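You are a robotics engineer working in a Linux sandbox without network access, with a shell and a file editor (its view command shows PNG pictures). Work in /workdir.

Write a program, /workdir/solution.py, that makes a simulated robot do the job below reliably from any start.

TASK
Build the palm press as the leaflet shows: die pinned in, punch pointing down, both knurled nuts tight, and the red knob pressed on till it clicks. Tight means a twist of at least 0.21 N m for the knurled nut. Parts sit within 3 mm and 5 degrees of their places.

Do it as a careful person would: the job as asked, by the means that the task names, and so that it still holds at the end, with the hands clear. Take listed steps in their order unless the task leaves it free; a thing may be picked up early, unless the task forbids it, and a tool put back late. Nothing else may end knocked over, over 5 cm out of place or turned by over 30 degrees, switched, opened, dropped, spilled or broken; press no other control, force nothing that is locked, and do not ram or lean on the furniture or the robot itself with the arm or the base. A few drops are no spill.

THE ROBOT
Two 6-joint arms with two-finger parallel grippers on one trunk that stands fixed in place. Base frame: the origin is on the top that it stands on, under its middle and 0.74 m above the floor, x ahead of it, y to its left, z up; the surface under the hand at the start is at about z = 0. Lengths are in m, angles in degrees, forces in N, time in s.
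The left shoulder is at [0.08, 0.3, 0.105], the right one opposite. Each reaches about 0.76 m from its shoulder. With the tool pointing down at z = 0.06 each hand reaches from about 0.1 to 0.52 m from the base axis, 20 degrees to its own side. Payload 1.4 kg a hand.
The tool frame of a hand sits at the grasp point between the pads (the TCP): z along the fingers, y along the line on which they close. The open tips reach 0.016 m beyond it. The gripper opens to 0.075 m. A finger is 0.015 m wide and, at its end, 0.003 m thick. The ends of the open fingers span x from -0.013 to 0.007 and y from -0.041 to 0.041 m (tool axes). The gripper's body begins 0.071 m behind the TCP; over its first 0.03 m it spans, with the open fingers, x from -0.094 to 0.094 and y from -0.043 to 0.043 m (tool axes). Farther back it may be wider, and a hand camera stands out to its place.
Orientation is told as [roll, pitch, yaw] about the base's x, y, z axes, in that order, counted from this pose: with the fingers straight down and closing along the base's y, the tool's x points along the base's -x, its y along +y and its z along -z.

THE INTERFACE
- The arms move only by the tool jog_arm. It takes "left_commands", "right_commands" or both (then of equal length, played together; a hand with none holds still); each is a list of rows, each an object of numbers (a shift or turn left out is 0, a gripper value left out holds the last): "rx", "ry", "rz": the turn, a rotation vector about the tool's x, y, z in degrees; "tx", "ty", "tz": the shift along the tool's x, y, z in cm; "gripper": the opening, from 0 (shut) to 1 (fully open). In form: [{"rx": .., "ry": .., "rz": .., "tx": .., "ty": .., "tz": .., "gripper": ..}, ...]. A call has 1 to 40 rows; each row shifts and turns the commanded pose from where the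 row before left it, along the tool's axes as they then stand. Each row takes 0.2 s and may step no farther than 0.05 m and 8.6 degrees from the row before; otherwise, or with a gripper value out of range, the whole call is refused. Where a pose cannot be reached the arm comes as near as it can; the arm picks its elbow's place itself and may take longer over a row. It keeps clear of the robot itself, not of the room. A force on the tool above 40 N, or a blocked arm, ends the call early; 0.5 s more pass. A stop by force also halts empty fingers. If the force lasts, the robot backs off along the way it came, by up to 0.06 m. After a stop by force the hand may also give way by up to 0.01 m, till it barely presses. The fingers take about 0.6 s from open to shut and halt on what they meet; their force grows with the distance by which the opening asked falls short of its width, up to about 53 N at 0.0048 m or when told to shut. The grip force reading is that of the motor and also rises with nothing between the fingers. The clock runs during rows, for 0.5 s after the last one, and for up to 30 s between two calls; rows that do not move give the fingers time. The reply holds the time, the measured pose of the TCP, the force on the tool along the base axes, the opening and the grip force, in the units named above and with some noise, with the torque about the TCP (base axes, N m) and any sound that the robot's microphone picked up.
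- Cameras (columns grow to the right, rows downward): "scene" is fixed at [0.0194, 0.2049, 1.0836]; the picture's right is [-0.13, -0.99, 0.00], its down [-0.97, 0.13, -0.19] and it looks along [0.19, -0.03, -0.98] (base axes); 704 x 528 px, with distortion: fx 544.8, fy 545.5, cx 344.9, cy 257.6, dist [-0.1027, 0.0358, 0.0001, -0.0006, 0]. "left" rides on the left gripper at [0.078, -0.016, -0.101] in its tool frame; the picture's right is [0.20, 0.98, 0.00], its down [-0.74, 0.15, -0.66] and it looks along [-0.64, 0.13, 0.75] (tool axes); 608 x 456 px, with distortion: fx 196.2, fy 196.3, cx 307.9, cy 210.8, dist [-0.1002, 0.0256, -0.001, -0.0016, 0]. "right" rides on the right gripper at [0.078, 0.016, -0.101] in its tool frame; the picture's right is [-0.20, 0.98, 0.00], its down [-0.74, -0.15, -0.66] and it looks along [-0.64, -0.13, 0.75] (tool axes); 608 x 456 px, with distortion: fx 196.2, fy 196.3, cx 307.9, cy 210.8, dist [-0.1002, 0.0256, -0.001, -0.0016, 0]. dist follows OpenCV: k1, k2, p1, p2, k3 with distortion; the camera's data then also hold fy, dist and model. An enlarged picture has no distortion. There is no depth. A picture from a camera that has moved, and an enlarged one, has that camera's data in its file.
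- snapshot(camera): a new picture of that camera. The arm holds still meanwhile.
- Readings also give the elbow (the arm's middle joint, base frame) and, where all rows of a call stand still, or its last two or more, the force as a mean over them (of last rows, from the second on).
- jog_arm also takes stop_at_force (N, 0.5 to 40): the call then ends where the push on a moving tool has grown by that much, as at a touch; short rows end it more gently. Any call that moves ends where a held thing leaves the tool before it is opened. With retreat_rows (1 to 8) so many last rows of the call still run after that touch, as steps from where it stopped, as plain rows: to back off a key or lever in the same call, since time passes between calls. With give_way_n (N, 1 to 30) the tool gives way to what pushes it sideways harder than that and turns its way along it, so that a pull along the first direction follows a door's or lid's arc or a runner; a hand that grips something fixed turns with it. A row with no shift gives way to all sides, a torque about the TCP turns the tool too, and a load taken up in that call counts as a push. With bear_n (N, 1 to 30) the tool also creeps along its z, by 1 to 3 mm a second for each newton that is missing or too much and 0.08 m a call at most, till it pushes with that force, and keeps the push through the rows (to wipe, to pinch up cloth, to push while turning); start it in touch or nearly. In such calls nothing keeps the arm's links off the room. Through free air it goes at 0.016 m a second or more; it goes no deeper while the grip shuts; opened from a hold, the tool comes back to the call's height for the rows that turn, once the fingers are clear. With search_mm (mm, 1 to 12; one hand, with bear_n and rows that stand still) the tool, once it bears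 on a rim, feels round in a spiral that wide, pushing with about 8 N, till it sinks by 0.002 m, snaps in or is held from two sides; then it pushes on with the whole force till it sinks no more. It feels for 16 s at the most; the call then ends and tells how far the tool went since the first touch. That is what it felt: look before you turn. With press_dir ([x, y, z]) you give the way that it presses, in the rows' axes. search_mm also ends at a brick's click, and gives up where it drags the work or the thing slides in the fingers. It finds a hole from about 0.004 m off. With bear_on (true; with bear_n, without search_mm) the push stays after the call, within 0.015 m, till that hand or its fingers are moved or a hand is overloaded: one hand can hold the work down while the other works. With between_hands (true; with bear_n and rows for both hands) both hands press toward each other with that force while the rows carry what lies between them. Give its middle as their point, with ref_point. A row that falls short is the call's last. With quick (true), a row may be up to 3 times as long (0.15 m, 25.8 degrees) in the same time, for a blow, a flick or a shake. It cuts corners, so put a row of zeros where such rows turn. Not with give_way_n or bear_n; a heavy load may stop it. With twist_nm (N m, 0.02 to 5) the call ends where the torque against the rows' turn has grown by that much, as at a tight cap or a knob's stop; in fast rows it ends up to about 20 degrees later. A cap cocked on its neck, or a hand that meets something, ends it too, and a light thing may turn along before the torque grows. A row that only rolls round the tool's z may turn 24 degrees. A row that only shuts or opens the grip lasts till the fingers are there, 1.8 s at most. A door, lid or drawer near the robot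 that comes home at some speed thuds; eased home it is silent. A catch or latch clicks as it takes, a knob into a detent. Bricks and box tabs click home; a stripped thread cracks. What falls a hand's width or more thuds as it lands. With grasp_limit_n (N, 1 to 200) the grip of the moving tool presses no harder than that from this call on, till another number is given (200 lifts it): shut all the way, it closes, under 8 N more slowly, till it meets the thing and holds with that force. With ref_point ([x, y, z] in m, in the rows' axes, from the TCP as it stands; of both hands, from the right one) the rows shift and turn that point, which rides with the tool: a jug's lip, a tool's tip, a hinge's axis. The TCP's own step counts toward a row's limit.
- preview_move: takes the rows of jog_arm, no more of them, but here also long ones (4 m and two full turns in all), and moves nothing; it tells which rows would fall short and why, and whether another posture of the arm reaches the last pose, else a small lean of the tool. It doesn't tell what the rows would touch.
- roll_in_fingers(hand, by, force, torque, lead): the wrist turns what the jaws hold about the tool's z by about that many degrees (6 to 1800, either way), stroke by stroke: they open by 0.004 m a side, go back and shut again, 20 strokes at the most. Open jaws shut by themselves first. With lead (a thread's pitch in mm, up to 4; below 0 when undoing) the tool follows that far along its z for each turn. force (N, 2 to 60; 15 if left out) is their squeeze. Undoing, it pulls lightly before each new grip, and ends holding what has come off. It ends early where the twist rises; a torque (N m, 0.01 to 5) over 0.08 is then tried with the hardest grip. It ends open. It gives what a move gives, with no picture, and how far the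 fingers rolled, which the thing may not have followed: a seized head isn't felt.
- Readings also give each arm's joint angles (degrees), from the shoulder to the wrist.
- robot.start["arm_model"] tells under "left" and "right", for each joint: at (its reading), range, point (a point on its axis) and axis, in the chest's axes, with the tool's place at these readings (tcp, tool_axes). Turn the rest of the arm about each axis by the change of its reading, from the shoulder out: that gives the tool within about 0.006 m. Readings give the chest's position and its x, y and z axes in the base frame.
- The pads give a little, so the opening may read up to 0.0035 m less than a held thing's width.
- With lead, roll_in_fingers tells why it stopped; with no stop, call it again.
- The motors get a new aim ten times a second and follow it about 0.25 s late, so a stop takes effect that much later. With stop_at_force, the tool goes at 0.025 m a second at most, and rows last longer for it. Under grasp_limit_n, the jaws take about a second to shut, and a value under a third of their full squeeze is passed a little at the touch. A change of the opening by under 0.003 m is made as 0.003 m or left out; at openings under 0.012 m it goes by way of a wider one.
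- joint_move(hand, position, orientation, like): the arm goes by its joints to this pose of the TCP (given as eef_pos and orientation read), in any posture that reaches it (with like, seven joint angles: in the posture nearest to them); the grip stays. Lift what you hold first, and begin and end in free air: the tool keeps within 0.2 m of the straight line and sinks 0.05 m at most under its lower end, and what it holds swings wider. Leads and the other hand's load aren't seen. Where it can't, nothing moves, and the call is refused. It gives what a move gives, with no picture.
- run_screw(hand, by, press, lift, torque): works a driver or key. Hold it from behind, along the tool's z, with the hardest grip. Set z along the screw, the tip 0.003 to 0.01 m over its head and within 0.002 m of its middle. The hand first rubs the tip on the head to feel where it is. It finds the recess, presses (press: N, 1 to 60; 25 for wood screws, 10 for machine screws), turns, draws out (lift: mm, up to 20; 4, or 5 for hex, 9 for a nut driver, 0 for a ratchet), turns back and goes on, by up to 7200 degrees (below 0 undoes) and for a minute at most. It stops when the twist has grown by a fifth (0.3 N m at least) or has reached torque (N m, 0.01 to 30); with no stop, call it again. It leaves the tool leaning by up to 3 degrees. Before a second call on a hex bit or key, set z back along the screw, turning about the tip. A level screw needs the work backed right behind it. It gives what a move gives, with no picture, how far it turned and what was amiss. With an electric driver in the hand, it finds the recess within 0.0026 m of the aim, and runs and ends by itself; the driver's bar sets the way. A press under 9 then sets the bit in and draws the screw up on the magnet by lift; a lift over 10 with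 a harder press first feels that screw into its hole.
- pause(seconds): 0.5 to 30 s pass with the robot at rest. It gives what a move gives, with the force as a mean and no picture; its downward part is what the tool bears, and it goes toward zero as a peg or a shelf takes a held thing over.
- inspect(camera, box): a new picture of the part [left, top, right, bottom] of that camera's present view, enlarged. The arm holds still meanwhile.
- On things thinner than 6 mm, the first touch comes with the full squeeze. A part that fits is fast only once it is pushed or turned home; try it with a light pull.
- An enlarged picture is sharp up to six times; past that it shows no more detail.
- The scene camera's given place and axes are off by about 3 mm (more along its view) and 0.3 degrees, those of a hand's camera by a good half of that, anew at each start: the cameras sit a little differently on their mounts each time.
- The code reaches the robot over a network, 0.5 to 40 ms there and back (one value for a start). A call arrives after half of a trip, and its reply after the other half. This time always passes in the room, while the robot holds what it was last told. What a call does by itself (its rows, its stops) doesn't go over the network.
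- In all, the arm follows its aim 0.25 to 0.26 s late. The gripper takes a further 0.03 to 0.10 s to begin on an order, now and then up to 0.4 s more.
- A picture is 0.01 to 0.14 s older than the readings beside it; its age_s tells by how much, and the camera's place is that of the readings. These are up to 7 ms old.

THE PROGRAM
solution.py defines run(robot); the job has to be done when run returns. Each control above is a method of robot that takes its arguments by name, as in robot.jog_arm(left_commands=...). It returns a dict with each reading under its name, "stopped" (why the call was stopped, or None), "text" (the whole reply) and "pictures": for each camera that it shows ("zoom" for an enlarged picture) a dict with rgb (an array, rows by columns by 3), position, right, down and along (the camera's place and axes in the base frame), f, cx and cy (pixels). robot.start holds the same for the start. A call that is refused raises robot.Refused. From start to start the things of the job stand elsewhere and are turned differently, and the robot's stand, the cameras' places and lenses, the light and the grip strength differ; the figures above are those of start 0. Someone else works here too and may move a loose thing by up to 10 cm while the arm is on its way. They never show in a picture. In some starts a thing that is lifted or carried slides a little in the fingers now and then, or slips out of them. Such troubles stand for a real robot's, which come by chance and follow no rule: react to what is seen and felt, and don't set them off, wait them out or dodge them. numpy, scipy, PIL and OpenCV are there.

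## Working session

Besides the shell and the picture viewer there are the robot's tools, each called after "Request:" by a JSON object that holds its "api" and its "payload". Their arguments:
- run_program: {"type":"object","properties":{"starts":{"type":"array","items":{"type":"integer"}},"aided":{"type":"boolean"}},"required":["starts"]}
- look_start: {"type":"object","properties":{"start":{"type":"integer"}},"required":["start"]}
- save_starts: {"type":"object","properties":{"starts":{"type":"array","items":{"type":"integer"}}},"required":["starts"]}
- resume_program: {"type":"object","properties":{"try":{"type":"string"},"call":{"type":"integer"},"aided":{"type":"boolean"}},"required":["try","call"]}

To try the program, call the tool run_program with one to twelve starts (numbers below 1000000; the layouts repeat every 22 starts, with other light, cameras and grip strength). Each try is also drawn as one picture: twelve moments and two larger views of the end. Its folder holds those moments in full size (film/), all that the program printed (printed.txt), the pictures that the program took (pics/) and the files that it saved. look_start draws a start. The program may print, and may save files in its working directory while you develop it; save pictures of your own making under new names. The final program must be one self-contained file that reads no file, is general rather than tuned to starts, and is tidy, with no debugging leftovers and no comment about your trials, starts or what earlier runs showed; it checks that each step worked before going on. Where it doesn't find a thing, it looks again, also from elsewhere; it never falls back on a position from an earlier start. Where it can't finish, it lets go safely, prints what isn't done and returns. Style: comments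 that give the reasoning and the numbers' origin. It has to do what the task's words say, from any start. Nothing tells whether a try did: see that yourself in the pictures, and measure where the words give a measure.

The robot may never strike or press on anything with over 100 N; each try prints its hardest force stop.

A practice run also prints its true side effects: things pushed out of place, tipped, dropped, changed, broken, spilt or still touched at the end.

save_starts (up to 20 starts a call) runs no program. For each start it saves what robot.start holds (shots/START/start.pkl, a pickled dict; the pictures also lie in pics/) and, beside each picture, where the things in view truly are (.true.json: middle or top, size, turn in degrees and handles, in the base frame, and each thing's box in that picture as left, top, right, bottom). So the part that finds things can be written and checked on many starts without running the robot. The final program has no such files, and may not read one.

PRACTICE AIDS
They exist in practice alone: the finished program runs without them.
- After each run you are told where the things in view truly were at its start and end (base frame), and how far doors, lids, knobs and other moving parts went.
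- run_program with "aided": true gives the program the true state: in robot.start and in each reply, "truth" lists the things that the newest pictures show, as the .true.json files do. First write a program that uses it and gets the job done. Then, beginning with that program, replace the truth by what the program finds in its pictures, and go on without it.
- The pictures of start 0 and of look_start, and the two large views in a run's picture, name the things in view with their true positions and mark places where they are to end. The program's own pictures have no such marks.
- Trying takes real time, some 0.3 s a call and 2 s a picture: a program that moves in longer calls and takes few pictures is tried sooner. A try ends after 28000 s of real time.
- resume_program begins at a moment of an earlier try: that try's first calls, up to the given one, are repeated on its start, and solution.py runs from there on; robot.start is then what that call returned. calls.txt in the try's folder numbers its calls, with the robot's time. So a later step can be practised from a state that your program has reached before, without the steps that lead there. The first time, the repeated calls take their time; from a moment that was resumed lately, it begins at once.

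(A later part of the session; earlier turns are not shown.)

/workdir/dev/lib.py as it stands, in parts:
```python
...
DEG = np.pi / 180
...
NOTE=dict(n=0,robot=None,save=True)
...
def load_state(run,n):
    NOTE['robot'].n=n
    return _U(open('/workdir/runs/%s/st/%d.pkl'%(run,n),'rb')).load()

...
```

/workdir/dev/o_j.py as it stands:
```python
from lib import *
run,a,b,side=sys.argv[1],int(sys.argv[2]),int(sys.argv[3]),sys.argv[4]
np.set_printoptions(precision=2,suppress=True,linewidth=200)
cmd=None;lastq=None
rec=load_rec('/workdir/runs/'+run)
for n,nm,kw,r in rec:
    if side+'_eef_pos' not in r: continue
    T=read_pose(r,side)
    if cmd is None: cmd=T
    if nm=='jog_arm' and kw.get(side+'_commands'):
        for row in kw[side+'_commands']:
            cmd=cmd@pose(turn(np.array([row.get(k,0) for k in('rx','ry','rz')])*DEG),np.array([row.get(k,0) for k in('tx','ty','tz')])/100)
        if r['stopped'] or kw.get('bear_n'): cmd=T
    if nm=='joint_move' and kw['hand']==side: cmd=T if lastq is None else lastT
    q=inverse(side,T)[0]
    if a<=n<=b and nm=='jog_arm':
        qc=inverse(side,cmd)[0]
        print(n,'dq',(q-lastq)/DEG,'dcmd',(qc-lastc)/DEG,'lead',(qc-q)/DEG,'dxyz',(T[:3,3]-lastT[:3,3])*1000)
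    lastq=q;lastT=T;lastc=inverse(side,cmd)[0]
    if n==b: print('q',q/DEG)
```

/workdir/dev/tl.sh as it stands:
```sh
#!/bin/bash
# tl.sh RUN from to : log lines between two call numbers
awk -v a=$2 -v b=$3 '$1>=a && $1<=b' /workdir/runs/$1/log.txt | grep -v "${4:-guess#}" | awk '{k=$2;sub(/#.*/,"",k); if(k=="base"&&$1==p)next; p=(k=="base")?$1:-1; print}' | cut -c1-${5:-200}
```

```bash
cd /workdir/dev; python3 o_j.py 037_start113 424 497 left | awk '{print}' | cut -c1-200 | grep -v "dcmd \[ *-\?0\. *-\?0\. *-\?0\. *-\?0\. *-\?0\. *-\?0\.\]" | head -40; cat o_txt.py; ./tl.sh 037_start113 423 500 | head -40
```

```text
439 dq [ 15.83 -12.42  29.8    1.49  -0.26 -48.9 ] dcmd [ 16.48 -13.29  30.82   2.    -0.04 -49.24] lead [ 0.64 -1.46  0.84  1.18 -0.08 -0.51] dxyz [-58.9 -48.  -99.8]
444 dq [-15.47  13.19 -29.25  -2.01   0.53  48.71] dcmd [-16.31  14.3  -30.39  -3.2    0.57  49.49] lead [-0.21 -0.35 -0.29 -0.01 -0.03  0.27] dxyz [63.  49.1 94.7]
490 dq [ 51.37   7.83  46.05 -39.46  -1.35  -0.8 ] dcmd [ 52.61   8.15  46.42 -39.68  -1.74  -0.85] lead [ 1.2  -0.27  0.63 -0.24 -0.44  0.19] dxyz [  23.4 -244.6 -236.2]
492 dq [ 1.49  2.12  4.13 -6.95 -0.01  0.27] dcmd [ 1.35  1.88  4.32 -6.81  0.57  0.81] lead [ 1.06 -0.5   0.82 -0.09  0.14  0.73] dxyz [  0.6  -9.2 -25.4]
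493 dq [-0.4   1.26  3.23 -4.2   0.01  0.28] dcmd [-0.71  1.37  3.04 -4.3   0.14  0.52] lead [ 0.75 -0.4   0.63 -0.2   0.27  0.97] dxyz [ -1.6   3.  -18.5]
494 dq [ 0.26  0.25  0.08 -0.64  0.03  0.34] dcmd [ 0.52  0.3   0.11 -0.61  0.13  0.25] lead [ 1.01 -0.35  0.66 -0.16  0.36  0.89] dxyz [ 0.9 -2.2 -1.1]
497 dq [-0.23 -3.04 -7.42 10.57 -0.15 -0.12] dcmd [-0.51 -4.39 -8.29 11.47 -0.62 -0.47] lead [ 0.72 -1.91 -0.25  0.99 -0.18  0.35] dxyz [ 1.3  0.3 43. ]
q [ 27.58  -2.55 120.71  40.55  88.89  -0.02]
from lib import *
r=load_rec('/workdir/runs/'+sys.argv[1])
for e in r:
    if e[0] in map(int,sys.argv[2:]): print(e[0],e[1],[l for l in e[3]['text'].split("truth")[0].split('\n') if not re.match(r"(left|right)_|chest|t:",l)])
425 lying#147 collar merit=0.96 ag=0.69 moved=[ 2.01 -0.02  1.07  0.71 -0.37  0.05] at=[252.12 120.53  10.97]
427 lying#149 collar merit=0.97 ag=0.73 moved=[ 0.25 -0.5   0.25  0.19 -0.07  0.  ] at=[252.36 120.    11.22]
431 shut  gap=20.4mm force=57.00 aim=[-0.13 -0.76 -0.28 -0.19  0.07 -0.01] pulled=[-0.2  -0.01 -0.4   0.    0.    0.  ]
432 held#150 collar ag=0.57 moved=[-0.02  0.57 -0.19 -0.68 -1.31 -0.03] grip=[-1.2   0.42 11.03]
433 TROUBLE  why=the right arm stopped: stopped in row 10 (right hand): the held thing left the tool; the commanded pose is now the measured one
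443 lookout  side=left q=[ -9. -25. 105.  84.  90. -49.] gain=40 of=40 lack=[]
443 =====plan collar merit=768.19 at=[242.21 112.79   9.9 ] lean=0 how=('right', 0, 20, 105, 20, 47, 0) release=41.4mm
446 lying#156 collar merit=0.96 ag=0.67 moved=[-0.17 -0.29  0.82  0.92  0.06  0.05] at=[242.05 112.34  10.72]
448 lying#158 collar merit=0.97 ag=0.72 moved=[ 0.34 -0.12  0.55  0.19 -0.02 -0.02] at=[242.39 112.18  11.26]
452 shut  gap=20.7mm force=56.80 aim=[-0.57  0.23  0.24  0.24 -0.05  0.11] pulled=[-0.26 -0.72 -2.51 -0.09 -0.02 -0.1 ]
453 held#159 collar ag=0.59 moved=[-0.19  0.35 -0.29  0.6  -1.38 -0.02] grip=[-0.91  0.36  9.36]
454 seating  merit=801.05 release=41.4mm
456 held#160 collar ag=0.60 moved=[ 0.35  0.3  -0.31 -0.17 -0.17 -0.  ] grip=[-1.24  0.34  9.8 ]
459 base#161 press base ag=0.81 moved=[ 0.1   0.45 -0.23 -0.1  -0.07  0.16]
461 lower  aim=128.0mm off=[ 0.04  0.51 -1.95 -0.19  0.18  0.08] force=[3.2, 2.1, 1.9] push=-0.8mm
462 held#164 collar ag=0.62 moved=[ 0.11 -0.01 -0.08 -0.14 -0.09  0.  ] grip=[-1.29  0.28  9.9 ]
465 base#165 press base ag=0.84 moved=[ 0.46 -0.46 -0.34  0.03  0.08 -0.1 ]
470 start  off=[ 0.08 -0.4  -0.37  0.04  0.08 -0.14]
471 lower  aim=122.1mm off=[ 0.19 -0.43 -1.43 -0.04  0.15  0.15] force=[3.0, 2.6, 1.5] push=0.2mm
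472 lower  aim=118.0mm off=[-0.13  0.17  0.4  -0.04  0.15  0.15] force=[3.0, 2.0, 1.3] push=1.3mm
473 lower  aim=107.0mm off=[ 0.54  0.51 -0.12 -0.1   0.22  0.15] force=[3.7, 2.4, 1.5] push=1.3mm
474 lower  aim=102.9mm off=[-0.01 -0.4   0.98  0.05 -0.46 -0.18] force=[3.8, 2.6, 1.0] push=2.2mm
475 lower  aim=99.9mm off=[ 0.67 -0.35  0.99  0.24 -0.28  0.13] force=[-0.3, 0.9, 1.6] push=2.0mm
476 lower  aim=97.0mm off=[ 0.03  0.2   1.39  0.03 -0.19  0.19] force=[0.4, -0.1, 1.4] push=3.4mm
477 lower  aim=83.4mm off=[ 0.75 -0.22 -1.25 -0.03  0.02 -0.08] force=[-0.1, 1.1, 1.3] push=2.1mm
478 lower  aim=67.1mm off=[ 0.35  0.    0.69 -0.03  0.02 -0.08] force=[-0.8, 0.2, 0.8] push=2.8mm
479 lower  aim=52.8mm off=[ 0.95  0.12 -1.    0.31 -0.21 -0.04] force=[1.7, 1.3, 1.5] push=1.4mm
480 lower  aim=41.4mm off=[ 0.09  0.88  1.53  0.25 -0.27  0.13] force=[0.3, -0.2, 1.8] push=2.8mm
481 lower  aim=41.4mm off=[ 0.77  0.17 -0.47 -0.02  0.02 -0.08] force=[-0.8, 0.9, 1.6] push=2.2mm
481 down  by=40.9mm
487 base#168 press base ag=0.80 moved=[ 0.22 -0.18 -0.12  0.18 -0.01 -0.08]
488 after#171 collar ag=0.71 off=[-0.07 -0.06 -0.47 -0.26 -0.1  -0.  ] shown=0.82
488 state  x=(4,)
488 =====plan spring merit=825.01 at=[319.18 171.44  20.04] lean=0 how=('left', 0, 20, -30, 20, -43, 0) release=17.4mm
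491 lying#172 spring merit=0.91 ag=0.63 moved=[ 2.86 -2.51 -0.96 -0.06 -0.53 -0.01] at=[321.85 168.95  19.08]
496 shut  gap=19.2mm force=57.90 aim=[ 0.35 -0.17  0.4  -0.16 -0.05  0.12] pulled=[ 0.5  -0.17 -0.99  0.   -0.    0.2 ]
497 seating  merit=828.13 release=23.2mm
```

```bash
cd /workdir/dev; grep -n "TROUBLE\|state " /workdir/runs/037_start125/log.txt | cut -c1-160; grep "=====plan crosshead" /workdir/runs/037_start125/log.txt; cat src/30_pictures.py | sed -n 60,155p
```

```text
61:91 state  x=(0,)
64:93 TROUBLE  why=the die is not where it was seen
109:164 state  x=(1,)
144:223 state  x=(2,)
175:266 state  x=(3,)
209:317 state  x=(4,)
237:357 state  x=(5,)
267:402 state  x=(6,)
301:450 state  x=(7,)
331:491 state  x=(8,)
361:530 state  x=(9,)
391:581 TROUBLE  why=the crosshead is held up 12 mm over its place
393:587 TROUBLE  why=the right hand is held 9 mm off its aim
423:636 state  x=(10,)
469:738 state  x=(11,)
524:864 state  x=(12,)
552:915 state  x=(13,)
530 =====plan crosshead merit=691.94 at=[ 344.41 -284.36    5.98] lean=0 how=('right', 0, 30, -42, 30, 91, 0) release=0.00
601 =====plan crosshead merit=672.99 at=[ 340.51 -278.91    6.44] lean=0 how=('right', 0, 30, 91, 30, 91, 0) release=0.00
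def hidden(solids, T, eye, points):
    # Only rays that pass through the ball round the solids need a closer test.
    middle, square = ball_round(*solids)
    way, rays = apply(T, middle) - eye, points - eye
    hid = (rays @ way) ** 2 > (way @ way - square) * np.einsum("ij,ij->i", rays, rays)
    if hid.any():
        back = inv(T)
        eye, points = apply(back, eye), apply(back, points[hid])
        hid[hid] = np.any([solid.hides(eye, points) for solid in solids], axis=0)
    return hid


def outline(solids, T, picture, spacing=4, only=None):
    """Points every few pixels along the edges in view (or `only` some solids'), their pixels and normals."""
    eye = apply(inv(T), picture.eye)
    drawn = [solid.outline(eye, spacing * norm(eye - solid.corners.mean(0)) / picture.focal[0])
             for solid in only or solids if solid.edges]
    points = apply(T, np.vstack([p for p, _ in drawn]))
    along = np.vstack([t for _, t in drawn]) @ T[:3, :3].T
    shown = picture.shows(points) & ~hidden(solids, T, picture.eye, points)
    points, along = points[shown], along[shown]
    pixels = picture.project(points)
    run = picture.project(points + 0.1 * MM * along) - pixels
    run /= np.linalg.norm(run, axis=1, keepdims=True) + 1e-12
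    return points, pixels, np.c_[-run[:, 1], run[:, 0]]


def find_edges(picture, pixels, normals, reach):
    """Along each normal: how far off the likeliest change of colour lies, and how sharp it is."""
    steps = np.arange(-reach - 1, reach + 1.01, 0.5)
    across = (pixels[:, None] + steps[:, None] * normals[:, None]).astype(np.float32)
    aside = (normals[:, None, ::-1] * [1, -1]).astype(np.float32)
    colour = sum(cv2.remap(picture.smooth, across + np.float32(k) * aside, None, cv2.INTER_CUBIC,
                           borderMode=cv2.BORDER_REPLICATE) for k in (-1.5, 0, 1.5)) / 3
    slope, steps = np.linalg.norm(colour[:, 2:] - colour[:, :-2], axis=2), steps[1:-1]
    before, here, after = slope[:, :-2], slope[:, 1:-1], slope[:, 2:]
    nearness = np.exp(-0.5 * (steps[1:-1] / (0.7 * reach)) ** 2)
    merit = np.where((here >= before) & (here > after), np.sqrt(here) * nearness, 0)
    best = np.arange(len(merit)), merit.argmax(1)
    a, b, c = before[best], here[best], after[best]
    offset = steps[1:-1][best[1]] + 0.25 * (a - c) / np.minimum(a - 2 * b + c, -1e-6)
    return offset, np.where(merit[best] > 0, b, 0)


def evidence(solids, T, picture):
    """How far the edges found beat chance (0.4), summed over the solids as standard scores.

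    So a pose that explains more of the picture wins, and small telling features have their say.
    """
    total = 0.0
    for solid in solids:
        _, pixels, normals = outline(solids, T, picture, only=[solid]) if solid.edges else ((), (), ())
        if len(pixels):
            offset, sharp = find_edges(picture, pixels, normals, 3)
            total += (np.mean((np.abs(offset) < 1.5) & (sharp > 3)) - 0.4) * np.sqrt(len(pixels))
    return total


def spread(across, up, lean, yaw):
    """The covariance of a pose from its deviations in mm and degrees."""
    return np.diag(np.r_[np.array([across, across, up]) * MM, np.array([lean, lean, yaw]) * DEG] ** 2)


def fit(solids, T, pictures, covariance, reaches=(12, 8, 5, 3, 3, 2), about=(0, 0, 0)):
    """Move the solids till their edges lie on those of the pictures.

    The search narrows through `reaches` (pixels), and the pose is held to T by `covariance`,
    which counts from the point `about` of the solids' frame. Returns the pose, the share of
    edge points that agree within a pixel, and the new covariance.
    """
    start, prior, agreement = T @ pose(at=about), np.linalg.inv(covariance), 0.0
    now, information = start, prior
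    for reach in reaches:
        rows, offsets, sharpness = [], [], []
        for picture in pictures:
            points, pixels, normals = outline(solids, now @ pose(at=-np.array(about)), picture)
            if len(points):
                pull = np.stack([((picture.project(points + 1e-5 * axis) - pixels) * normals).sum(1)
                                 for axis in np.eye(3)], axis=1) / 1e-5
                rows.append(np.c_[pull, np.cross(points - now[:3, 3], pull)])
                offset, sharp = find_edges(picture, pixels, normals, reach)
                offsets.append(offset)
                sharpness.append(sharp)
        if sum(map(len, rows)) < 10:
            return T, 0.0, covariance
        J, offset, sharp = np.vstack(rows), np.concatenate(offsets), np.concatenate(sharpness)
        step, gone = np.zeros(6), between(start, now)
        for scale in np.array([0.6, 0.4, 0.25, 0.25]) * reach:
            # Faint and stray edges count less. Neighbouring points err alike, so each one is
            # taken as good to 2 pixels only.
            weight = np.clip((sharp - 1.5) / 5, 0, 1) / (1 + ((offset - J @ step) / scale) ** 2) ** 2 / 4
            information = (J.T * weight) @ J + prior
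            step = np.linalg.solve(information, (J.T * weight) @ offset - prior @ gone)
        now = nudged(now, step)
        agreement = np.mean((np.abs(offset - J @ step) < 1) & (sharp > 3))
    return now @ pose(at=-np.array(about)), agreement, np.linalg.inv(information)
```

```bash
cd /workdir/dev; sed -n 40,122p src/35_colours.py; cat t_x.py; cat build.py
```

```text
class Clues:
    """A picture shrunk to `grain` metres a pixel at some point: its paints, and its edges by direction."""

    def __init__(self, picture, point, grain):
        self.picture = picture
        depth = max((point - picture.eye) @ picture.T[:3, 2], 0.03)
        self.scale = float(np.clip(depth / picture.focal[0] / grain, 0.1, 1))
        image = cv2.resize(picture.rgb, None, fx=self.scale, fy=self.scale,
                           interpolation=cv2.INTER_AREA).astype(np.float32)
        # No pale part is over 45 mm wide.
        self.paints = paints(image, picture.grey, 45 * MM / depth * picture.focal[0] * self.scale)
        light = cv2.GaussianBlur(np.log(image + 12), (0, 0), 0.7)
        dx, dy = (cv2.Sobel(light, -1, 1 - k, k) / 8 for k in (0, 1))
        self.edges = np.empty((8, *image.shape[:2]), np.float32)
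        for k, angle in enumerate(np.arange(8) * np.pi / 8):
            c, s = np.float32(np.cos(angle)), np.float32(np.sin(angle))
            across = np.linalg.norm(dx * c + dy * s, axis=2) - np.linalg.norm(dy * c - dx * s, axis=2)
            self.edges[k] = ramp(across, 0.01, 0.12)

    def shrunk(self, pixels):
        return np.round((pixels + 0.5) * self.scale - 0.5).astype(int)

    def edge_points(self, kind, T):
        """Points on the edges of a thing at T, and which of the eight directions each has."""
        points, _, normals = outline(kind.solids, T, self.picture, 2 / self.scale)
        return points, np.round(np.arctan2(normals[:, 1], normals[:, 0]) / (np.pi / 8)).astype(int) % 8

    def shifted(self, kind, T, shifts):
        """The merit (1 at most) and pose for the one of these shifts that puts most edges on edges."""
        points, bins = self.edge_points(kind, T)
        pixels = self.shrunk(self.picture.project(points + shifts[:, None]))
        columns, rows = np.moveaxis(np.clip(pixels, 0, np.array(self.edges.shape[:0:-1]) - 1), 2, 0)
        merits = self.edges[bins, rows, columns].sum(1) / max(len(bins), 12)
        return merits.max(), pose(at=shifts[merits.argmax()]) @ T

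    def stencil(self, kind, T, corner, size):
        """Masks of where each paint of the kind shows, and (under None) of the whole thing."""
        masks = {}
        for solid in kind.solids:
            shape = (self.picture.project(apply(T, solid.corners)) + 0.5) * self.scale - 0.5 - corner
            hull = cv2.convexHull((np.clip(shape, -2000, 2000) * 16).astype(np.int32))
            for paint in {solid.paint, None}:
                cv2.fillConvexPoly(masks.setdefault(paint, np.zeros(size[::-1], np.uint8)), hull, 1, shift=4)
        return masks

    def match(self, kind, T, reach):
        """Slide the thing, as it would look at T, up to `reach` shrunk pixels each way.

        Returns the best merit (edges where it has edges, its paint inside and none round it;
        1 at most) and the shift in pixels of the picture.
        """
        points, bins = self.edge_points(kind, T)
        if len(points) < 12:
            return 0.0, np.zeros(2)
        pixels = self.shrunk(self.picture.project(points))
        corner, size = pixels.min(0) - 4, np.ptp(pixels, axis=0) + 9

        def window(image, outside):
            move = np.float32([[1, 0, reach - corner[0]], [0, 1, reach - corner[1]]])
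            return cv2.warpAffine(image, move, tuple(size + 2 * reach), flags=cv2.INTER_NEAREST,
                                  borderValue=outside)

        span = 2 * reach + 1
        edges = [window(image, 0.3) for image in self.edges]
        merit = sum(edges[k][y:y + span, x:x + span] for (x, y), k in zip(pixels - corner, bins)) / len(bins)
        masks = self.stencil(kind, T, corner, size)
        inside = masks[kind.paint] > sum(masks[paint] for paint in masks if paint not in (kind.paint, None))
        band = (cv2.dilate(masks[None], np.ones((7, 7), np.uint8))
                - cv2.dilate(masks[None], np.ones((3, 3), np.uint8)))
        template = (inside / max(inside.sum(), 1) - band / max(band.sum(), 1)).astype(np.float32)
        merit += cv2.matchTemplate(window(self.paints[kind.paint], 0.5), template, cv2.TM_CCORR)
        _, best, _, at = cv2.minMaxLoc(merit)
        return best / 2, (np.array(at) - reach) / self.scale

    def slide(self, kind, T, distance):
        """The merit and pose of the thing after sliding it up to `distance` over the table."""
        middle = apply(T, kind.middle)
        depth = max((middle - self.picture.eye) @ self.picture.T[:3, 2], 0.03)
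        merit, move = self.match(kind, T, int(distance / depth * self.picture.focal[0] * self.scale) + 1)
        found = self.picture.on_level(self.picture.project(middle) + move, middle[2])[0]
        return merit, pose(at=found - middle) @ T
_run=run
def run(robot):
    robot=NOTE['robot']=Rec(robot,limit=3200,calls=1800);NOTE['keep']=True;NOTE['log']=open('log.txt','w');t0=time.process_time()
    try: _run(robot)
    except (Exception,Watchdog) as e: print('CRASH',repr(e),traceback.format_exc()[-700:])
    print('cpu',round(time.process_time()-t0),'real',round(time.time()-robot.t0))
import glob,sys
src=''.join(open(f).read() for f in sorted(glob.glob('/workdir/dev/src/*.py')))
aid=open('/workdir/dev/aid.py').read()
open('/workdir/dev/lib.py','w').write(src+'\n\n'+aid)
if len(sys.argv)>1:
    extra='' if sys.argv[1]=='final' else '\n\n'+aid+'\n\n'+open(sys.argv[1]).read()
    open('/workdir/solution.py','w').write(src.rstrip('\n')+'\n'+extra)
```

```bash
cd /workdir/dev; ./tl.sh 037_start125 530 590 | cut -c1-170; python3 o_j.py 037_start125 552 582 right | cut -c1-220
```

```text
530 after#197 spacer ag=0.79 off=[-0.34  0.02 -0.11 -0.16  0.    0.  ] shown=0.81
530 state  x=(9,)
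530 =====plan crosshead merit=691.94 at=[ 344.41 -284.36    5.98] lean=0 how=('right', 0, 30, -42, 30, 91, 0) release=0.00
533 lying#198 crosshead merit=0.85 ag=0.95 moved=[ 0.77  2.67  0.86 -0.19  0.01  0.01] at=[ 345.18 -281.67    6.84]
535 lying#199 crosshead merit=0.80 ag=0.96 moved=[ 0.04  0.39  0.06 -0.17  0.05  0.03] at=[ 345.23 -281.26    6.9 ]
542 shut  gap=29.7mm force=54.50 aim=[-0.17 -0.   -0.22  0.04  0.03 -0.02] pulled=[-0.01  0.39  0.1  -0.06  0.06  0.15]
543 held#200 crosshead ag=0.88 moved=[ 0.42  0.09  0.31 -0.17  0.19 -0.03] grip=[ 0.2   0.37 15.4 ]
544 seating  merit=761.42 release=0.00
547 held#201 crosshead ag=0.80 moved=[ 0.35  0.96 -0.62  0.28  0.31 -0.16] grip=[-0.28 -0.05 16.39]
550 base#202 press base ag=0.49 moved=[-1.2   1.38  0.31 -0.65 -0.29 -0.5 ]
553 lower  aim=24.0mm off=[ 1.67  4.08  2.17  0.81 -0.53  0.28] force=[4.3, 4.2, -0.7] push=1.6mm
554 lower  aim=24.0mm off=[ 2.82  1.54  0.28  0.41 -0.37 -0.22] force=[0.9, 1.8, -3.2] push=1.7mm
555 held#205 crosshead ag=0.86 moved=[-0.06 -0.24  0.11 -0.03 -0.32  0.01] grip=[-0.13  0.05 16.18]
556 base#206 press base ag=0.73 moved=[-0.68  0.15  0.11  0.08  0.15  0.1 ]
565 start  off=[ 0.11 -0.3   0.05 -0.03 -0.1   0.32]
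566 lower  aim=18.5mm off=[ 2.96  2.28  2.42  0.56 -0.37 -0.12] force=[3.6, 3.8, -0.9] push=3.4mm
567 lower  aim=17.0mm off=[ 2.09  2.97  4.53  1.15 -0.79 -0.07] force=[4.8, 4.5, 2.0] push=3.2mm
568 lower  aim=20.0mm off=[-0.62 -0.38  0.46  0.16 -0.11  0.02] force=[-3.7, -4.4, -6.7] push=-0.7mm
569 lower  aim=16.5mm off=[ 0.91  2.18  4.    0.66 -0.53  0.08] force=[0.8, 1.7, 2.1] push=4.2mm
570 lower  aim=19.0mm off=[ 1.8   1.46  1.19  0.26 -0.19 -0.02] force=[-3.7, -4.9, -5.4] push=1.0mm
571 lower  aim=16.1mm off=[ 1.34  1.67  4.62  0.56 -0.36  0.08] force=[4.5, 4.2, 2.4] push=5.4mm
572 lower  aim=19.3mm off=[ 1.46  1.57  1.4   0.56 -0.36 -0.02] force=[-0.9, -0.7, -3.4] push=0.7mm
573 lower  aim=16.7mm off=[ 1.15  1.86  3.79  0.56 -0.36  0.08] force=[1.1, 1.4, -0.4] push=3.0mm
574 lower  aim=19.0mm off=[ 1.26  1.52  1.49  0.46 -0.36 -0.02] force=[-1.8, -2.6, -5.9] push=1.1mm
575 lower  aim=16.5mm off=[ 0.85  1.92  3.99  0.46 -0.36  0.08] force=[2.5, 2.1, 1.2] push=4.3mm
576 lower  aim=18.9mm off=[ 2.38  0.94  1.33  0.46 -0.37 -0.12] force=[-0.9, 0.1, -1.1] push=5.5mm
577 lower  aim=18.8mm off=[ 1.07  1.42  1.38  0.46 -0.36 -0.02] force=[1.6, 1.6, 1.5] push=7.0mm
580 felt  off=[ 2.01  2.2  15.2   7.72 -2.5   1.48] text=None
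581 lower  aim=0.2mm off=[-0.52  2.3  11.43  1.86 -0.52  0.38] force=[-1.8, -4.7, -1.7] push=20.0mm
581 TROUBLE  why=the crosshead is held up 12 mm over its place
584 seating  merit=761.18 release=0.00
587 TROUBLE  why=the right hand is held 9 mm off its aim
590 seating  merit=761.18 release=0.00
552 dq [ 0.04 -1.36  1.54  0.11  0.32  0.46] dcmd [ 0.   -0.84  0.71  1.68  0.09  0.28] lead [ 0.3  -2.07 -0.41 -1.06 -0.22 -0.2 ] dxyz [-3.7 -5.7  1.3]
553 dq [ 0.08  0.03  1.5  -1.94 -0.32 -0.32] dcmd [-0.   -0.07  2.1  -3.17 -1.   -0.6 ] lead [ 0.22 -2.17  0.19 -2.28 -0.89 -0.48] dxyz [ 1.   3.7 -5.9]
554 dq [-0.24 -0.06  0.4   0.02  0.2   0.2 ] dcmd [-0.29 -0.11  0.41  0.84  0.6   0.37] lead [ 0.16 -2.22  0.19 -1.47 -0.5  -0.31] dxyz [ 1.1 -2.4 -1.9]
557 dq [ 0.09  0.01  0.14  0.37 -0.23 -0.08] dcmd [-0.    1.21  0.12  0.58 -0.73 -0.38] lead [ 0.07 -1.02  0.17 -1.25 -1.   -0.61] dxyz [-2.2 -0.8 -1.2]
558 dq [-0.09  0.02  0.31  0.01  0.04 -0.01] dcmd [-0.17  0.13  0.    0.13 -0.    0.  ] lead [-0.01 -0.91 -0.14 -1.14 -1.04 -0.6 ] dxyz [ 0.1 -1.2 -1.9]
559 dq [-0.02  0.22 -0.6   0.54 -0.04 -0.06] dcmd [-0.    0.11 -0.91  0.05  0.   -0.  ] lead [ 0.01 -1.02 -0.45 -1.63 -1.   -0.54] dxyz [ 0.  -0.1  1.1]
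560 dq [ 0.04 -0.11  0.11 -0.87  0.03  0.21] dcmd [-0.   -0.95  0.56 -1.61  0.    0.37] lead [-0.03 -1.86  0.01 -2.37 -1.03 -0.38] dxyz [1.5 2.6 1.3]
561 dq [-0.06  0.05  0.23  0.49 -0.05 -0.11] dcmd [-0.04  0.01  0.17  1.16 -0.   -0.37] lead [-0.01 -1.9  -0.06 -1.7  -0.98 -0.64] dxyz [-1.2 -2.3 -2.2]
562 dq [ 0.01 -0.07 -0.11 -0.22  0.06  0.05] dcmd [-0.   -0.   -0.54 -0.91  0.   -0.  ] lead [-0.03 -1.83 -0.49 -2.38 -1.04 -0.69] dxyz [0.7 0.9 1.4]
563 dq [ 0.03 -0.08  0.14 -0.07  0.01  0.02] dcmd [-0.    0.    0.38  0.73  0.   -0.07] lead [-0.05 -1.75 -0.25 -1.59 -1.05 -0.79] dxyz [-0.3 -0.1 -0.1]
564 dq [-0.02  0.11 -0.15  0.13  0.04 -0.04] dcmd [-0.    0.71 -0.38  0.25  0.   -0.1 ] lead [-0.03 -1.16 -0.48 -1.47 -1.09 -0.84] dxyz [ 0.3 -0.1 -0.2]
565 dq [-0.03 -0.    0.03  0.18 -0.13 -0.43] dcmd [-0.    0.    0.38  0.1  -0.09 -0.05] lead [-0.   -1.15 -0.13 -1.55 -1.05 -0.46] dxyz [-0.3 -0.6 -0.3]
566 dq [-0.12 -0.    0.59 -1.34  0.01  0.38] dcmd [-0.   -0.96  1.3  -2.28  0.69  0.7 ] lead [ 0.12 -2.11  0.58 -2.49 -0.37 -0.14] dxyz [ 2.7  2.4 -1.6]
567 dq [ 0.15 -0.86  1.34 -1.24  0.04  0.11] dcmd [ 0.28 -0.33  1.22 -0.25  0.04  0.01] lead [ 0.25 -1.58  0.47 -1.5  -0.37 -0.24] dxyz [-1.   0.5  0.5]
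568 dq [ 0.04  0.32 -0.58  1.5  -0.01 -0.09] dcmd [-0.    1.13 -2.17  2.07 -0.01 -0.35] lead [ 0.21 -0.76 -1.12 -0.93 -0.38 -0.5 ] dxyz [-2.5 -3.  -1. ]
569 dq [ 0.06 -0.01  0.2  -0.84  0.06 -0.01] dcmd [-0.    0.18  1.58 -2.2  -0.    0.  ] lead [ 0.15 -0.57  0.26 -2.29 -0.44 -0.49] dxyz [1.4 2.4 0. ]
570 dq [-0.17  0.6  -0.94  0.88 -0.07 -0.05] dcmd [-0.23  0.34 -1.17  1.55 -0.63  0.02] lead [ 0.1  -0.83  0.03 -1.62 -0.99 -0.42] dxyz [ 1.  -0.6 -0.3]
571 dq [ 0.04 -0.4   0.53 -0.47 -0.06 -0.04] dcmd [ 0.23 -1.46  1.45 -1.63 -0.    0.32] lead [ 0.29 -1.9   0.95 -2.79 -0.94 -0.06] dxyz [-0.5  0.1  0.6]
572 dq [-0.01 -0.03  0.07 -0.07  0.04  0.08] dcmd [ 0.04  0.9  -1.55  1.71  0.6   0.1 ] lead [ 0.34 -0.97 -0.68 -1.01 -0.37 -0.04] dxyz [ 0.1 -0.1 -0.1]
573 dq [ 0.05  0.02  0.01 -0.02 -0.02 -0.05] dcmd [ 0.06  0.01  1.2  -1.58  0.04  0.01] lead [ 0.35 -0.98  0.51 -2.57 -0.31  0.02] dxyz [-0.3  0.3 -0.2]
574 dq [-0.    0.03 -0.07  0.1   0.1   0.06] dcmd [-0.    0.15 -1.1   1.5   0.06  0.06] lead [ 0.35 -0.86 -0.52 -1.17 -0.35  0.02] dxyz [ 0.1 -0.3  0. ]
575 dq [ 0.07  0.04 -0.06  0.03 -0.01 -0.03] dcmd [ 0.    0.    1.17 -1.55 -0.01  0.01] lead [ 0.28 -0.89  0.7  -2.74 -0.34  0.06] dxyz [-0.4  0.4  0. ]
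576 dq [-0.24 -0.01  0.06 -0.04 -0.02 -0.03] dcmd [-0.33  0.09  0.07  1.39 -0.01  0.01] lead [ 0.19 -0.79  0.71 -1.31 -0.33  0.11] dxyz [ 1.5 -1.  -0.2]
577 dq [ 0.18 -0.1   0.17 -0.09  0.04  0.08] dcmd [ 0.22  0.09  0.07  0.53 -0.01  0.06] lead [ 0.23 -0.61  0.61 -0.69 -0.37  0.09] dxyz [-1.3  0.5 -0.1]
579 dq [ -1.46  -7.65  14.47 -13.61  -3.72  -1.33] dcmd [ -1.5   -7.58  14.38 -13.49  -3.68  -1.39] lead [0. 0. 0. 0. 0. 0.] dxyz [ 0.5 -1.6 -5.9]
581 dq [ 1.34  5.7  -9.25  9.07  2.81  1.2 ] dcmd [ 1.77  6.9  -9.55 10.57  3.91  1.43] lead [ 0.36  1.23 -0.31  1.51  1.06  0.17] dxyz [-2.1  2.2 -2.7]
q [ 53.69  21.43  72.61  58.62  71.69 -31.91]
```

```bash
cd /workdir/dev; grep -n "def load_state" -A22 aid.py; grep -n "def save_state" -A14 aid.py
```

```text
91:def load_state(run,n):
92-    NOTE['robot'].n=n
93-    return _U(open('/workdir/runs/%s/st/%d.pkl'%(run,n),'rb')).load()
94-
95-def keep_view(what,pic,kind,T):
96-    "saves a picture with its camera for fitting sizes later"
97-    os.makedirs('v',exist_ok=True);NOTE['v']=NOTE.get('v',0)+1
98-    d=dict(rgb=pic.rgb,right=pic.T[:3,0],down=pic.T[:3,1],along=pic.T[:3,2],position=pic.eye,f=pic.focal[0],fy=pic.focal[1],cx=pic.centre[0],cy=pic.centre[1])
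99-    arm=NOTE['arm']
100-    pickle.dump(dict(what=what,pic=d,grey=pic.grey,kind=kind.name,T=T,tool=arm.pose,opening=arm.opening),open('v/%03d_%s_%s.pkl'%(NOTE['v'],what,kind.name.replace(' ','')),'wb'))
101-def load_views(pattern):
102-    import glob;out=[]
103-    for f in sorted(glob.glob(pattern)):
104-        v=pickle.load(open(f,'rb'));p=v['pic']=Picture(v['pic']);p.grey=v['grey'];v['file']=f
105-        p.hiders=[(HAND_BODY,v['tool'])]+[(pieces,v['tool']@shift(y=sign*(v['opening']/2-MM))) for sign,pieces in FINGERS.items()];out.append(v)
106-    return out
107-
108-def keep_patch(pic,paint,patch):
109-    "saves a picture with pose and hiders for tuning the search offline"
110-    if not NOTE.get('keep'): return
111-    os.makedirs('v',exist_ok=True);NOTE['v']=NOTE.get('v',0)+1
112-    import copy;p=copy.copy(pic);p.smooth=None
113-    if paint is not None and pic.dist.any(): p=None
86:def save_state(*x):
87-    n=NOTE['robot'].n;os.makedirs('st',exist_ok=True)
88-    for a in x[0].arms+[x[0].scene]: a.lens.hiders=[];a.lens.smooth=None;a.lens.rgb=a.lens.rgb[:1]
89-    for a in x[0].arms: a.reply={k:v for k,v in a.reply.items() if k!='pictures'}
90-    _P(open('st/%d.pkl'%n,'wb')).dump(x);note('state',x=x[1:])
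91-def load_state(run,n):
92-    NOTE['robot'].n=n
93-    return _U(open('/workdir/runs/%s/st/%d.pkl'%(run,n),'rb')).load()
94-
95-def keep_view(what,pic,kind,T):
96-    "saves a picture with its camera for fitting sizes later"
97-    os.makedirs('v',exist_ok=True);NOTE['v']=NOTE.get('v',0)+1
98-    d=dict(rgb=pic.rgb,right=pic.T[:3,0],down=pic.T[:3,1],along=pic.T[:3,2],position=pic.eye,f=pic.focal[0],fy=pic.focal[1],cx=pic.centre[0],cy=pic.centre[1])
99-    arm=NOTE['arm']
100-    pickle.dump(dict(what=what,pic=d,grey=pic.grey,kind=kind.name,T=T,tool=arm.pose,opening=arm.opening),open('v/%03d_%s_%s.pkl'%(NOTE['v'],what,kind.name.replace(' ','')),'wb'))
```

```bash
cd /workdir/dev; cat > o_slack.py <<'E'
from lib import *
import glob
np.set_printoptions(precision=2,suppress=True,linewidth=200)
class R: n=0
NOTE['robot']=R()
for run in sys.argv[1:]:
    ns=sorted(int(os.path.basename(f)[:-4]) for f in glob.glob('/workdir/runs/%s/st/*.pkl'%run))
    for n in ns[::3]+ns[-1:]:
        t,k=load_state(run,n)
        print(run,n,k,*['%s b%s s%s'%(a.side[0],a.bias/DEG,a.slack/DEG) for a in t.arms])
E
python3 o_slack.py 037_start125 037_start113 037_start130
```

```text
037_start125 91 0 l b[ 0.22 -0.14  0.04  0.13  0.04  0.27] s[0.27 0.54 0.46 0.19 0.16 0.32] r b[-0.03  0.01  0.02 -0.12 -0.23 -0.07] s[0.18 0.5  0.38 0.55 0.3  0.5 ]
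037_start125 266 3 l b[-0.08  0.17 -0.44 -0.11 -0.07 -0.11] s[0.1  0.59 0.59 0.61 0.4  0.11] r b[-0.03  0.01  0.02 -0.12 -0.23 -0.07] s[0.18 0.5  0.38 0.55 0.3  0.5 ]
037_start125 402 6 l b[ 0.   -0.31 -0.2  -0.17 -0.11 -0.11] s[0.1  0.51 0.49 0.53 0.43 0.2 ] r b[-0.03  0.01  0.02 -0.12 -0.23 -0.07] s[0.18 0.5  0.38 0.55 0.3  0.5 ]
037_start125 530 9 l b[-0.02 -0.25  0.11 -0.32  0.16 -0.09] s[0.1  0.56 0.57 0.71 0.54 0.27] r b[-0.03  0.01  0.02 -0.12 -0.23 -0.07] s[0.18 0.5  0.38 0.55 0.3  0.5 ]
037_start125 864 12 l b[ 0.06  0.06 -0.42  0.1   0.14  0.21] s[0.24 0.57 0.43 0.76 0.54 0.46] r b[-0.12 -0.23  0.22  0.55  0.19 -0.01] s[0.13 0.68 0.35 0.55 0.36 0.23]
037_start125 915 13 l b[ 0.08 -0.26 -0.23 -0.64  0.14  0.14] s[0.14 0.65 0.48 0.58 0.42 0.33] r b[-0.12 -0.23  0.22  0.55  0.19 -0.01] s[0.13 0.68 0.35 0.55 0.36 0.23]
037_start113 90 0 l b[ 0.04  0.08 -0.27  0.05 -0.12 -0.06] s[0.23 0.47 0.35 0.56 0.37 0.39] r b[ 0.22  0.05 -0.09  0.09  0.17  0.17] s[0.26 0.5  0.33 0.24 0.19 0.28]
037_start113 422 3 l b[-0.01 -0.21  0.17 -0.52 -0.11 -0.04] s[0.12 0.68 0.45 0.45 0.36 0.23] r b[-0.1  -0.28 -0.1  -0.33 -0.16 -0.09] s[0.18 0.48 0.47 0.53 0.19 0.1 ]
037_start113 577 6 l b[ 1.12 -0.71 -0.14  0.28  0.28  0.54] s[0.27 0.83 0.27 0.23 0.3  0.25] r b[-0.15 -0.29 -0.11 -0.06 -0.24 -0.27] s[0.12 0.48 0.4  0.54 0.14 0.11]
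037_start113 792 9 l b[-0.33 -0.09  0.35 -0.35 -0.48 -0.23] s[0.31 0.7  0.44 0.59 0.31 0.25] r b[ 0.16 -0.39  0.   -0.    0.17  0.11] s[0.17 0.53 0.51 0.49 0.15 0.11]
037_start113 1113 12 l b[ 0.09 -0.14  0.08 -0.24  0.05 -0.02] s[0.23 0.67 0.23 0.5  0.42 0.39] r b[-0.06 -0.04 -0.09  0.03 -0.23 -0.1 ] s[0.2  0.58 0.6  0.55 0.47 0.31]
037_start113 1153 13 l b[ 0.09 -0.14  0.08 -0.24  0.05 -0.02] s[0.23 0.67 0.23 0.5  0.42 0.39] r b[-0.   -0.15 -0.11 -0.48 -0.14  0.08] s[0.14 0.58 0.57 0.6  0.45 0.28]
037_start130 79 0 l b[ 0.15  0.02  0.16 -0.3   0.09  0.05] s[0.21 0.46 0.37 0.45 0.39 0.37] r b[ 0.26  0.18 -0.38  0.    0.13  0.27] s[0.16 0.4  0.39 0.27 0.39 0.34]
037_start130 238 3 l b[ 0.05 -0.02 -0.2  -0.18  0.04  0.01] s[0.16 0.57 0.51 0.62 0.32 0.38] r b[ 0.18  0.05 -0.2   0.28  0.09  0.21] s[0.1  0.49 0.47 0.33 0.3  0.23]
037_start130 367 6 l b[-0.2   0.01 -0.05 -0.13 -0.38 -0.26] s[0.12 0.6  0.44 0.53 0.25 0.23] r b[-0.03  0.08 -0.03 -0.32 -0.02  0.03] s[0.1  0.57 0.47 0.33 0.42 0.26]
037_start130 502 9 l b[ 0.08  0.11 -0.26  0.11  0.08  0.09] s[0.1  0.63 0.56 0.63 0.31 0.29] r b[ 0.05  0.09  0.22 -0.38 -0.03  0.11] s[0.1  0.57 0.37 0.47 0.44 0.36]
037_start130 820 12 l b[-0.06  0.23 -0.41 -0.07  0.1   0.14] s[0.16 0.46 0.53 0.75 0.35 0.24] r b[ 0.02 -0.02 -0.11 -0.11 -0.11  0.02] s[0.16 0.46 0.4  0.39 0.48 0.49]
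037_start130 854 13 l b[ 0.07  0.24 -1.67  0.68 -0.49  0.08] s[0.1  0.68 0.52 0.56 0.4  0.25] r b[ 0.11 -0.11  0.03 -0.09  0.01  0.15] s[0.14 0.48 0.36 0.39 0.51 0.52]
```

```bash
cd /workdir/runs; for d in 03[3-7]_*; do awk -v d=$d '/=====plan/{k=$3} / felt /{print d,k,$0} /TROUBLE/{if(k=="ram"||k=="crosshead")print d,k,$0}' $d/log.txt; done | cut -c1-150 | sed 's/text=.*//' | awk '{print}' | grep -v "^037_start113 die" | head -70
```

```text
033_start100 spacer 549 felt  off=[ 0.34  0.31  7.02  1.46 -4.92 -0.37] 
033_start103 spacer 488 felt  off=[ 0.57 -1.22 29.96 -1.11 -0.75  0.08] 
033_start103 spacer 493 felt  off=[-0.29 -2.23 31.02 -9.49 -8.25 -0.14] 
033_start104 spacer 497 felt  off=[  0.53  -2.95  30.63 -11.6   -6.65   0.56] 
033_start104 spacer 516 felt  off=[-0.08 -1.02 -0.07 -0.43 -0.93  0.09] 
033_start104 push 810 felt  off=[ 7.57  3.25 43.04  3.77 -6.    0.38] 
033_start106 die 170 felt  off=[ 0.99 -3.4   5.   -3.38  0.21 -0.02] 
033_start106 die 183 felt  off=[ 2.72  0.47  0.3  -0.39 -4.1   0.1 ] 
033_start106 spring 470 felt  off=[ 0.53 -0.27 83.11 -2.77 -0.55 -1.13] 
033_start106 spacer 630 felt  off=[-0.88  1.05 -0.18  0.7  -0.79 -0.08] 
033_start106 crosshead 649 TROUBLE  why=the left hand is held 9 mm off its aim
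033_start107 collar 238 felt  off=[ 2.36  2.5  30.1   1.61 -0.65  0.05] 
033_start107 crosshead 583 felt  off=[ 1.5   2.77 20.05  3.39 -2.5   0.14] 
033_start107 crosshead 600 felt  off=[ 2.14  2.36 20.04  4.16 -3.23  0.2 ] 
033_start107 crosshead 618 felt  off=[ 1.82  2.56 19.86  5.27 -3.9   1.2 ] 
033_start107 crosshead 636 felt  off=[ 2.72  2.68 19.29  5.23 -4.32  1.2 ] 
033_start107 crosshead 651 felt  off=[ 1.08  3.72 18.22  6.02 -3.97  1.65] 
033_start107 crosshead 652 TROUBLE  why=the crosshead does not go in
033_start107 crosshead 672 felt  off=[ 0.2   4.62 18.07  7.95 -1.87  0.08] 
033_start107 crosshead 685 felt  off=[ 0.28  7.88 10.1  13.23 -2.45  1.09] 
033_start107 crosshead 686 TROUBLE  why=the crosshead is pushed 7 mm aside
033_start108 die 121 felt  off=[-0.28 -0.31  0.48 -1.92 -6.2  -0.44] 
033_start108 ram 448 felt  off=[ 2.3  -2.47 44.04 -5.42 -3.15 -0.08] 
033_start109 push 841 felt  off=[ 3.32 -5.24 -0.07 -4.77 -4.33 -0.76] 
033_start109 push 858 felt  off=[ 1.98 -4.15  0.76 -2.04 -1.89 -0.1 ] 
033_start45 die 191 felt  off=[ 7.27 12.36 18.02 10.24 -7.67  0.24] 
033_start45 collar 333 felt  off=[ 2.5  -2.46 30.9   0.45 -1.61  0.96] 
033_start45 push 1028 felt  off=[ 6.   10.22 43.1   8.78 -7.05 -0.06] 
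033_start72 die 152 felt  off=[ 0.39  1.32  0.88  2.36 -4.33  0.04] 
033_start72 die 204 felt  off=[ 1.92  5.88 -0.32  5.72 -4.15 -0.78] 
033_start73 crosshead 619 felt  off=[ 1.46  4.87 18.33  6.   -3.35  0.19] 
033_start73 push 967 felt  off=[ 7.24  9.63 43.2   7.66 -8.19 -0.58] 
033_start83 collar 229 felt  off=[-0.6   1.59 29.22 -1.44 -0.03 -0.47] 
033_start83 spacer 452 felt  off=[-0.42  0.55 -0.05 -0.96 -1.09  0.1 ] 
035_start110 die 130 felt  off=[-1.54  0.94  1.12 -0.46 -0.89 -0.44] 
035_start110 spacer 508 felt  off=[-0.02 -0.9  30.71 -0.78 -0.48 -0.24] 
035_start110 spacer 513 felt  off=[-0.28 -2.   31.67 -9.61 -6.85 -1.6 ] 
035_start111 die 240 felt  off=[ 0.49  1.81 -0.52  0.57 -0.14 -0.05] 
035_start111 spacer 554 felt  off=[ 1.44 -1.88 30.53 -3.03 -1.09 -0.28] 
035_start113 die 135 felt  off=[ 0.18  0.73  1.47 -0.72 -0.99 -0.04] 
035_start113 spring 360 felt  off=[ 0.4  -0.95 82.28 -1.18 -2.45  0.15] 
035_start114 collar 278 felt  off=[ 2.31 -0.1  27.61 -0.14 -0.41  0.32] 
035_start115 die 208 felt  off=[ 1.77  2.53 -0.45  2.15 -1.54 -0.22] 
035_start115 spacer 573 felt  off=[ 0.28 -2.55 30.91 -2.81 -4.1   1.81] 
035_start115 crosshead 606 TROUBLE  why=the right arm stopped: stopped in row 10 (right hand): the held thing left the tool; the commanded pose is now
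035_start115 push 931 felt  off=[ 6.26  6.82 42.58  5.75 -6.59  0.46] 
035_start115 push 942 felt  off=[ 5.83  9.03 42.59  6.96 -5.73 -0.12] 
035_start118 die 128 felt  off=[ 1.52 -0.42 -0.18 -0.57 -5.06 -0.54] 
035_start118 die 167 felt  off=[-0.67  0.39  1.91  0.21 -0.06 -0.01] 
035_start118 push 843 felt  off=[25.42  1.22 -4.37 -4.38 -6.81  2.12] 
035_start119 die 131 felt  off=[ 1.72 -2.65  4.46 -2.88 -0.4  -0.13] 
035_start119 die 190 felt  off=[ 7.25 12.77 17.77 11.32 -7.01 -0.22] 
035_start119 die 205 felt  off=[ 0.02  2.32  0.47  1.51 -2.11 -0.47] 
035_start119 ram 488 felt  off=[ 1.35 -0.61 -0.59 -2.14 -2.39  0.09] 
035_start119 spacer 531 felt  off=[ 0.59  1.49 29.91 -7.74 -8.28 -0.88] 
035_start120 collar 241 felt  off=[ 2.09  2.38 35.36  1.19 -0.92 -0.08] 
035_start120 collar 289 felt  off=[-1.41 -0.09 20.8  -0.78  0.19 -0.13] 
035_start120 spacer 505 felt  off=[-0.38  0.05  0.85  1.33 -1.61 -0.19] 
035_start121 collar 296 felt  off=[ 1.3  -2.24 35.7  -0.64 -0.51 -0.08] 
035_start121 spring 483 felt  off=[-0.49  2.56 80.4   4.1  -8.14 -2.26] 
035_start121 push 949 felt  off=[23.21  1.85 -2.99 -3.86 -5.2   1.68] 
035_start121 push 979 felt  off=[-1.28  0.07  0.14 -0.47 -0.13 -0.2 ] 
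035_start123 die 224 felt  off=[ 0.39  0.84  0.69  0.09 -0.83 -0.96] 
035_start123 ram 442 TROUBLE  why=the ram plate is not where it was seen
035_start123 ram 499 TROUBLE  why=the ram plate is not where it was seen
035_start123 ram 514 TROUBLE  why=from close by it is a ram plate that leans 90 degrees
035_start123 crosshead 721 felt  off=[ 2.36  1.2  19.9   3.91 -2.77  0.05] 
035_start123 push 998 felt  off=[ 4.37  7.89 43.18  6.19 -4.19 -0.15] 
035_start124 ram 520 TROUBLE  why=no grip brings the ram plate to its place
035_start124 ram 568 TROUBLE  why=from close by it is a ram plate that leans 91 degreesawk: fatal: cannot open file `034_start71/log.txt' for reading: No such file or directory
```

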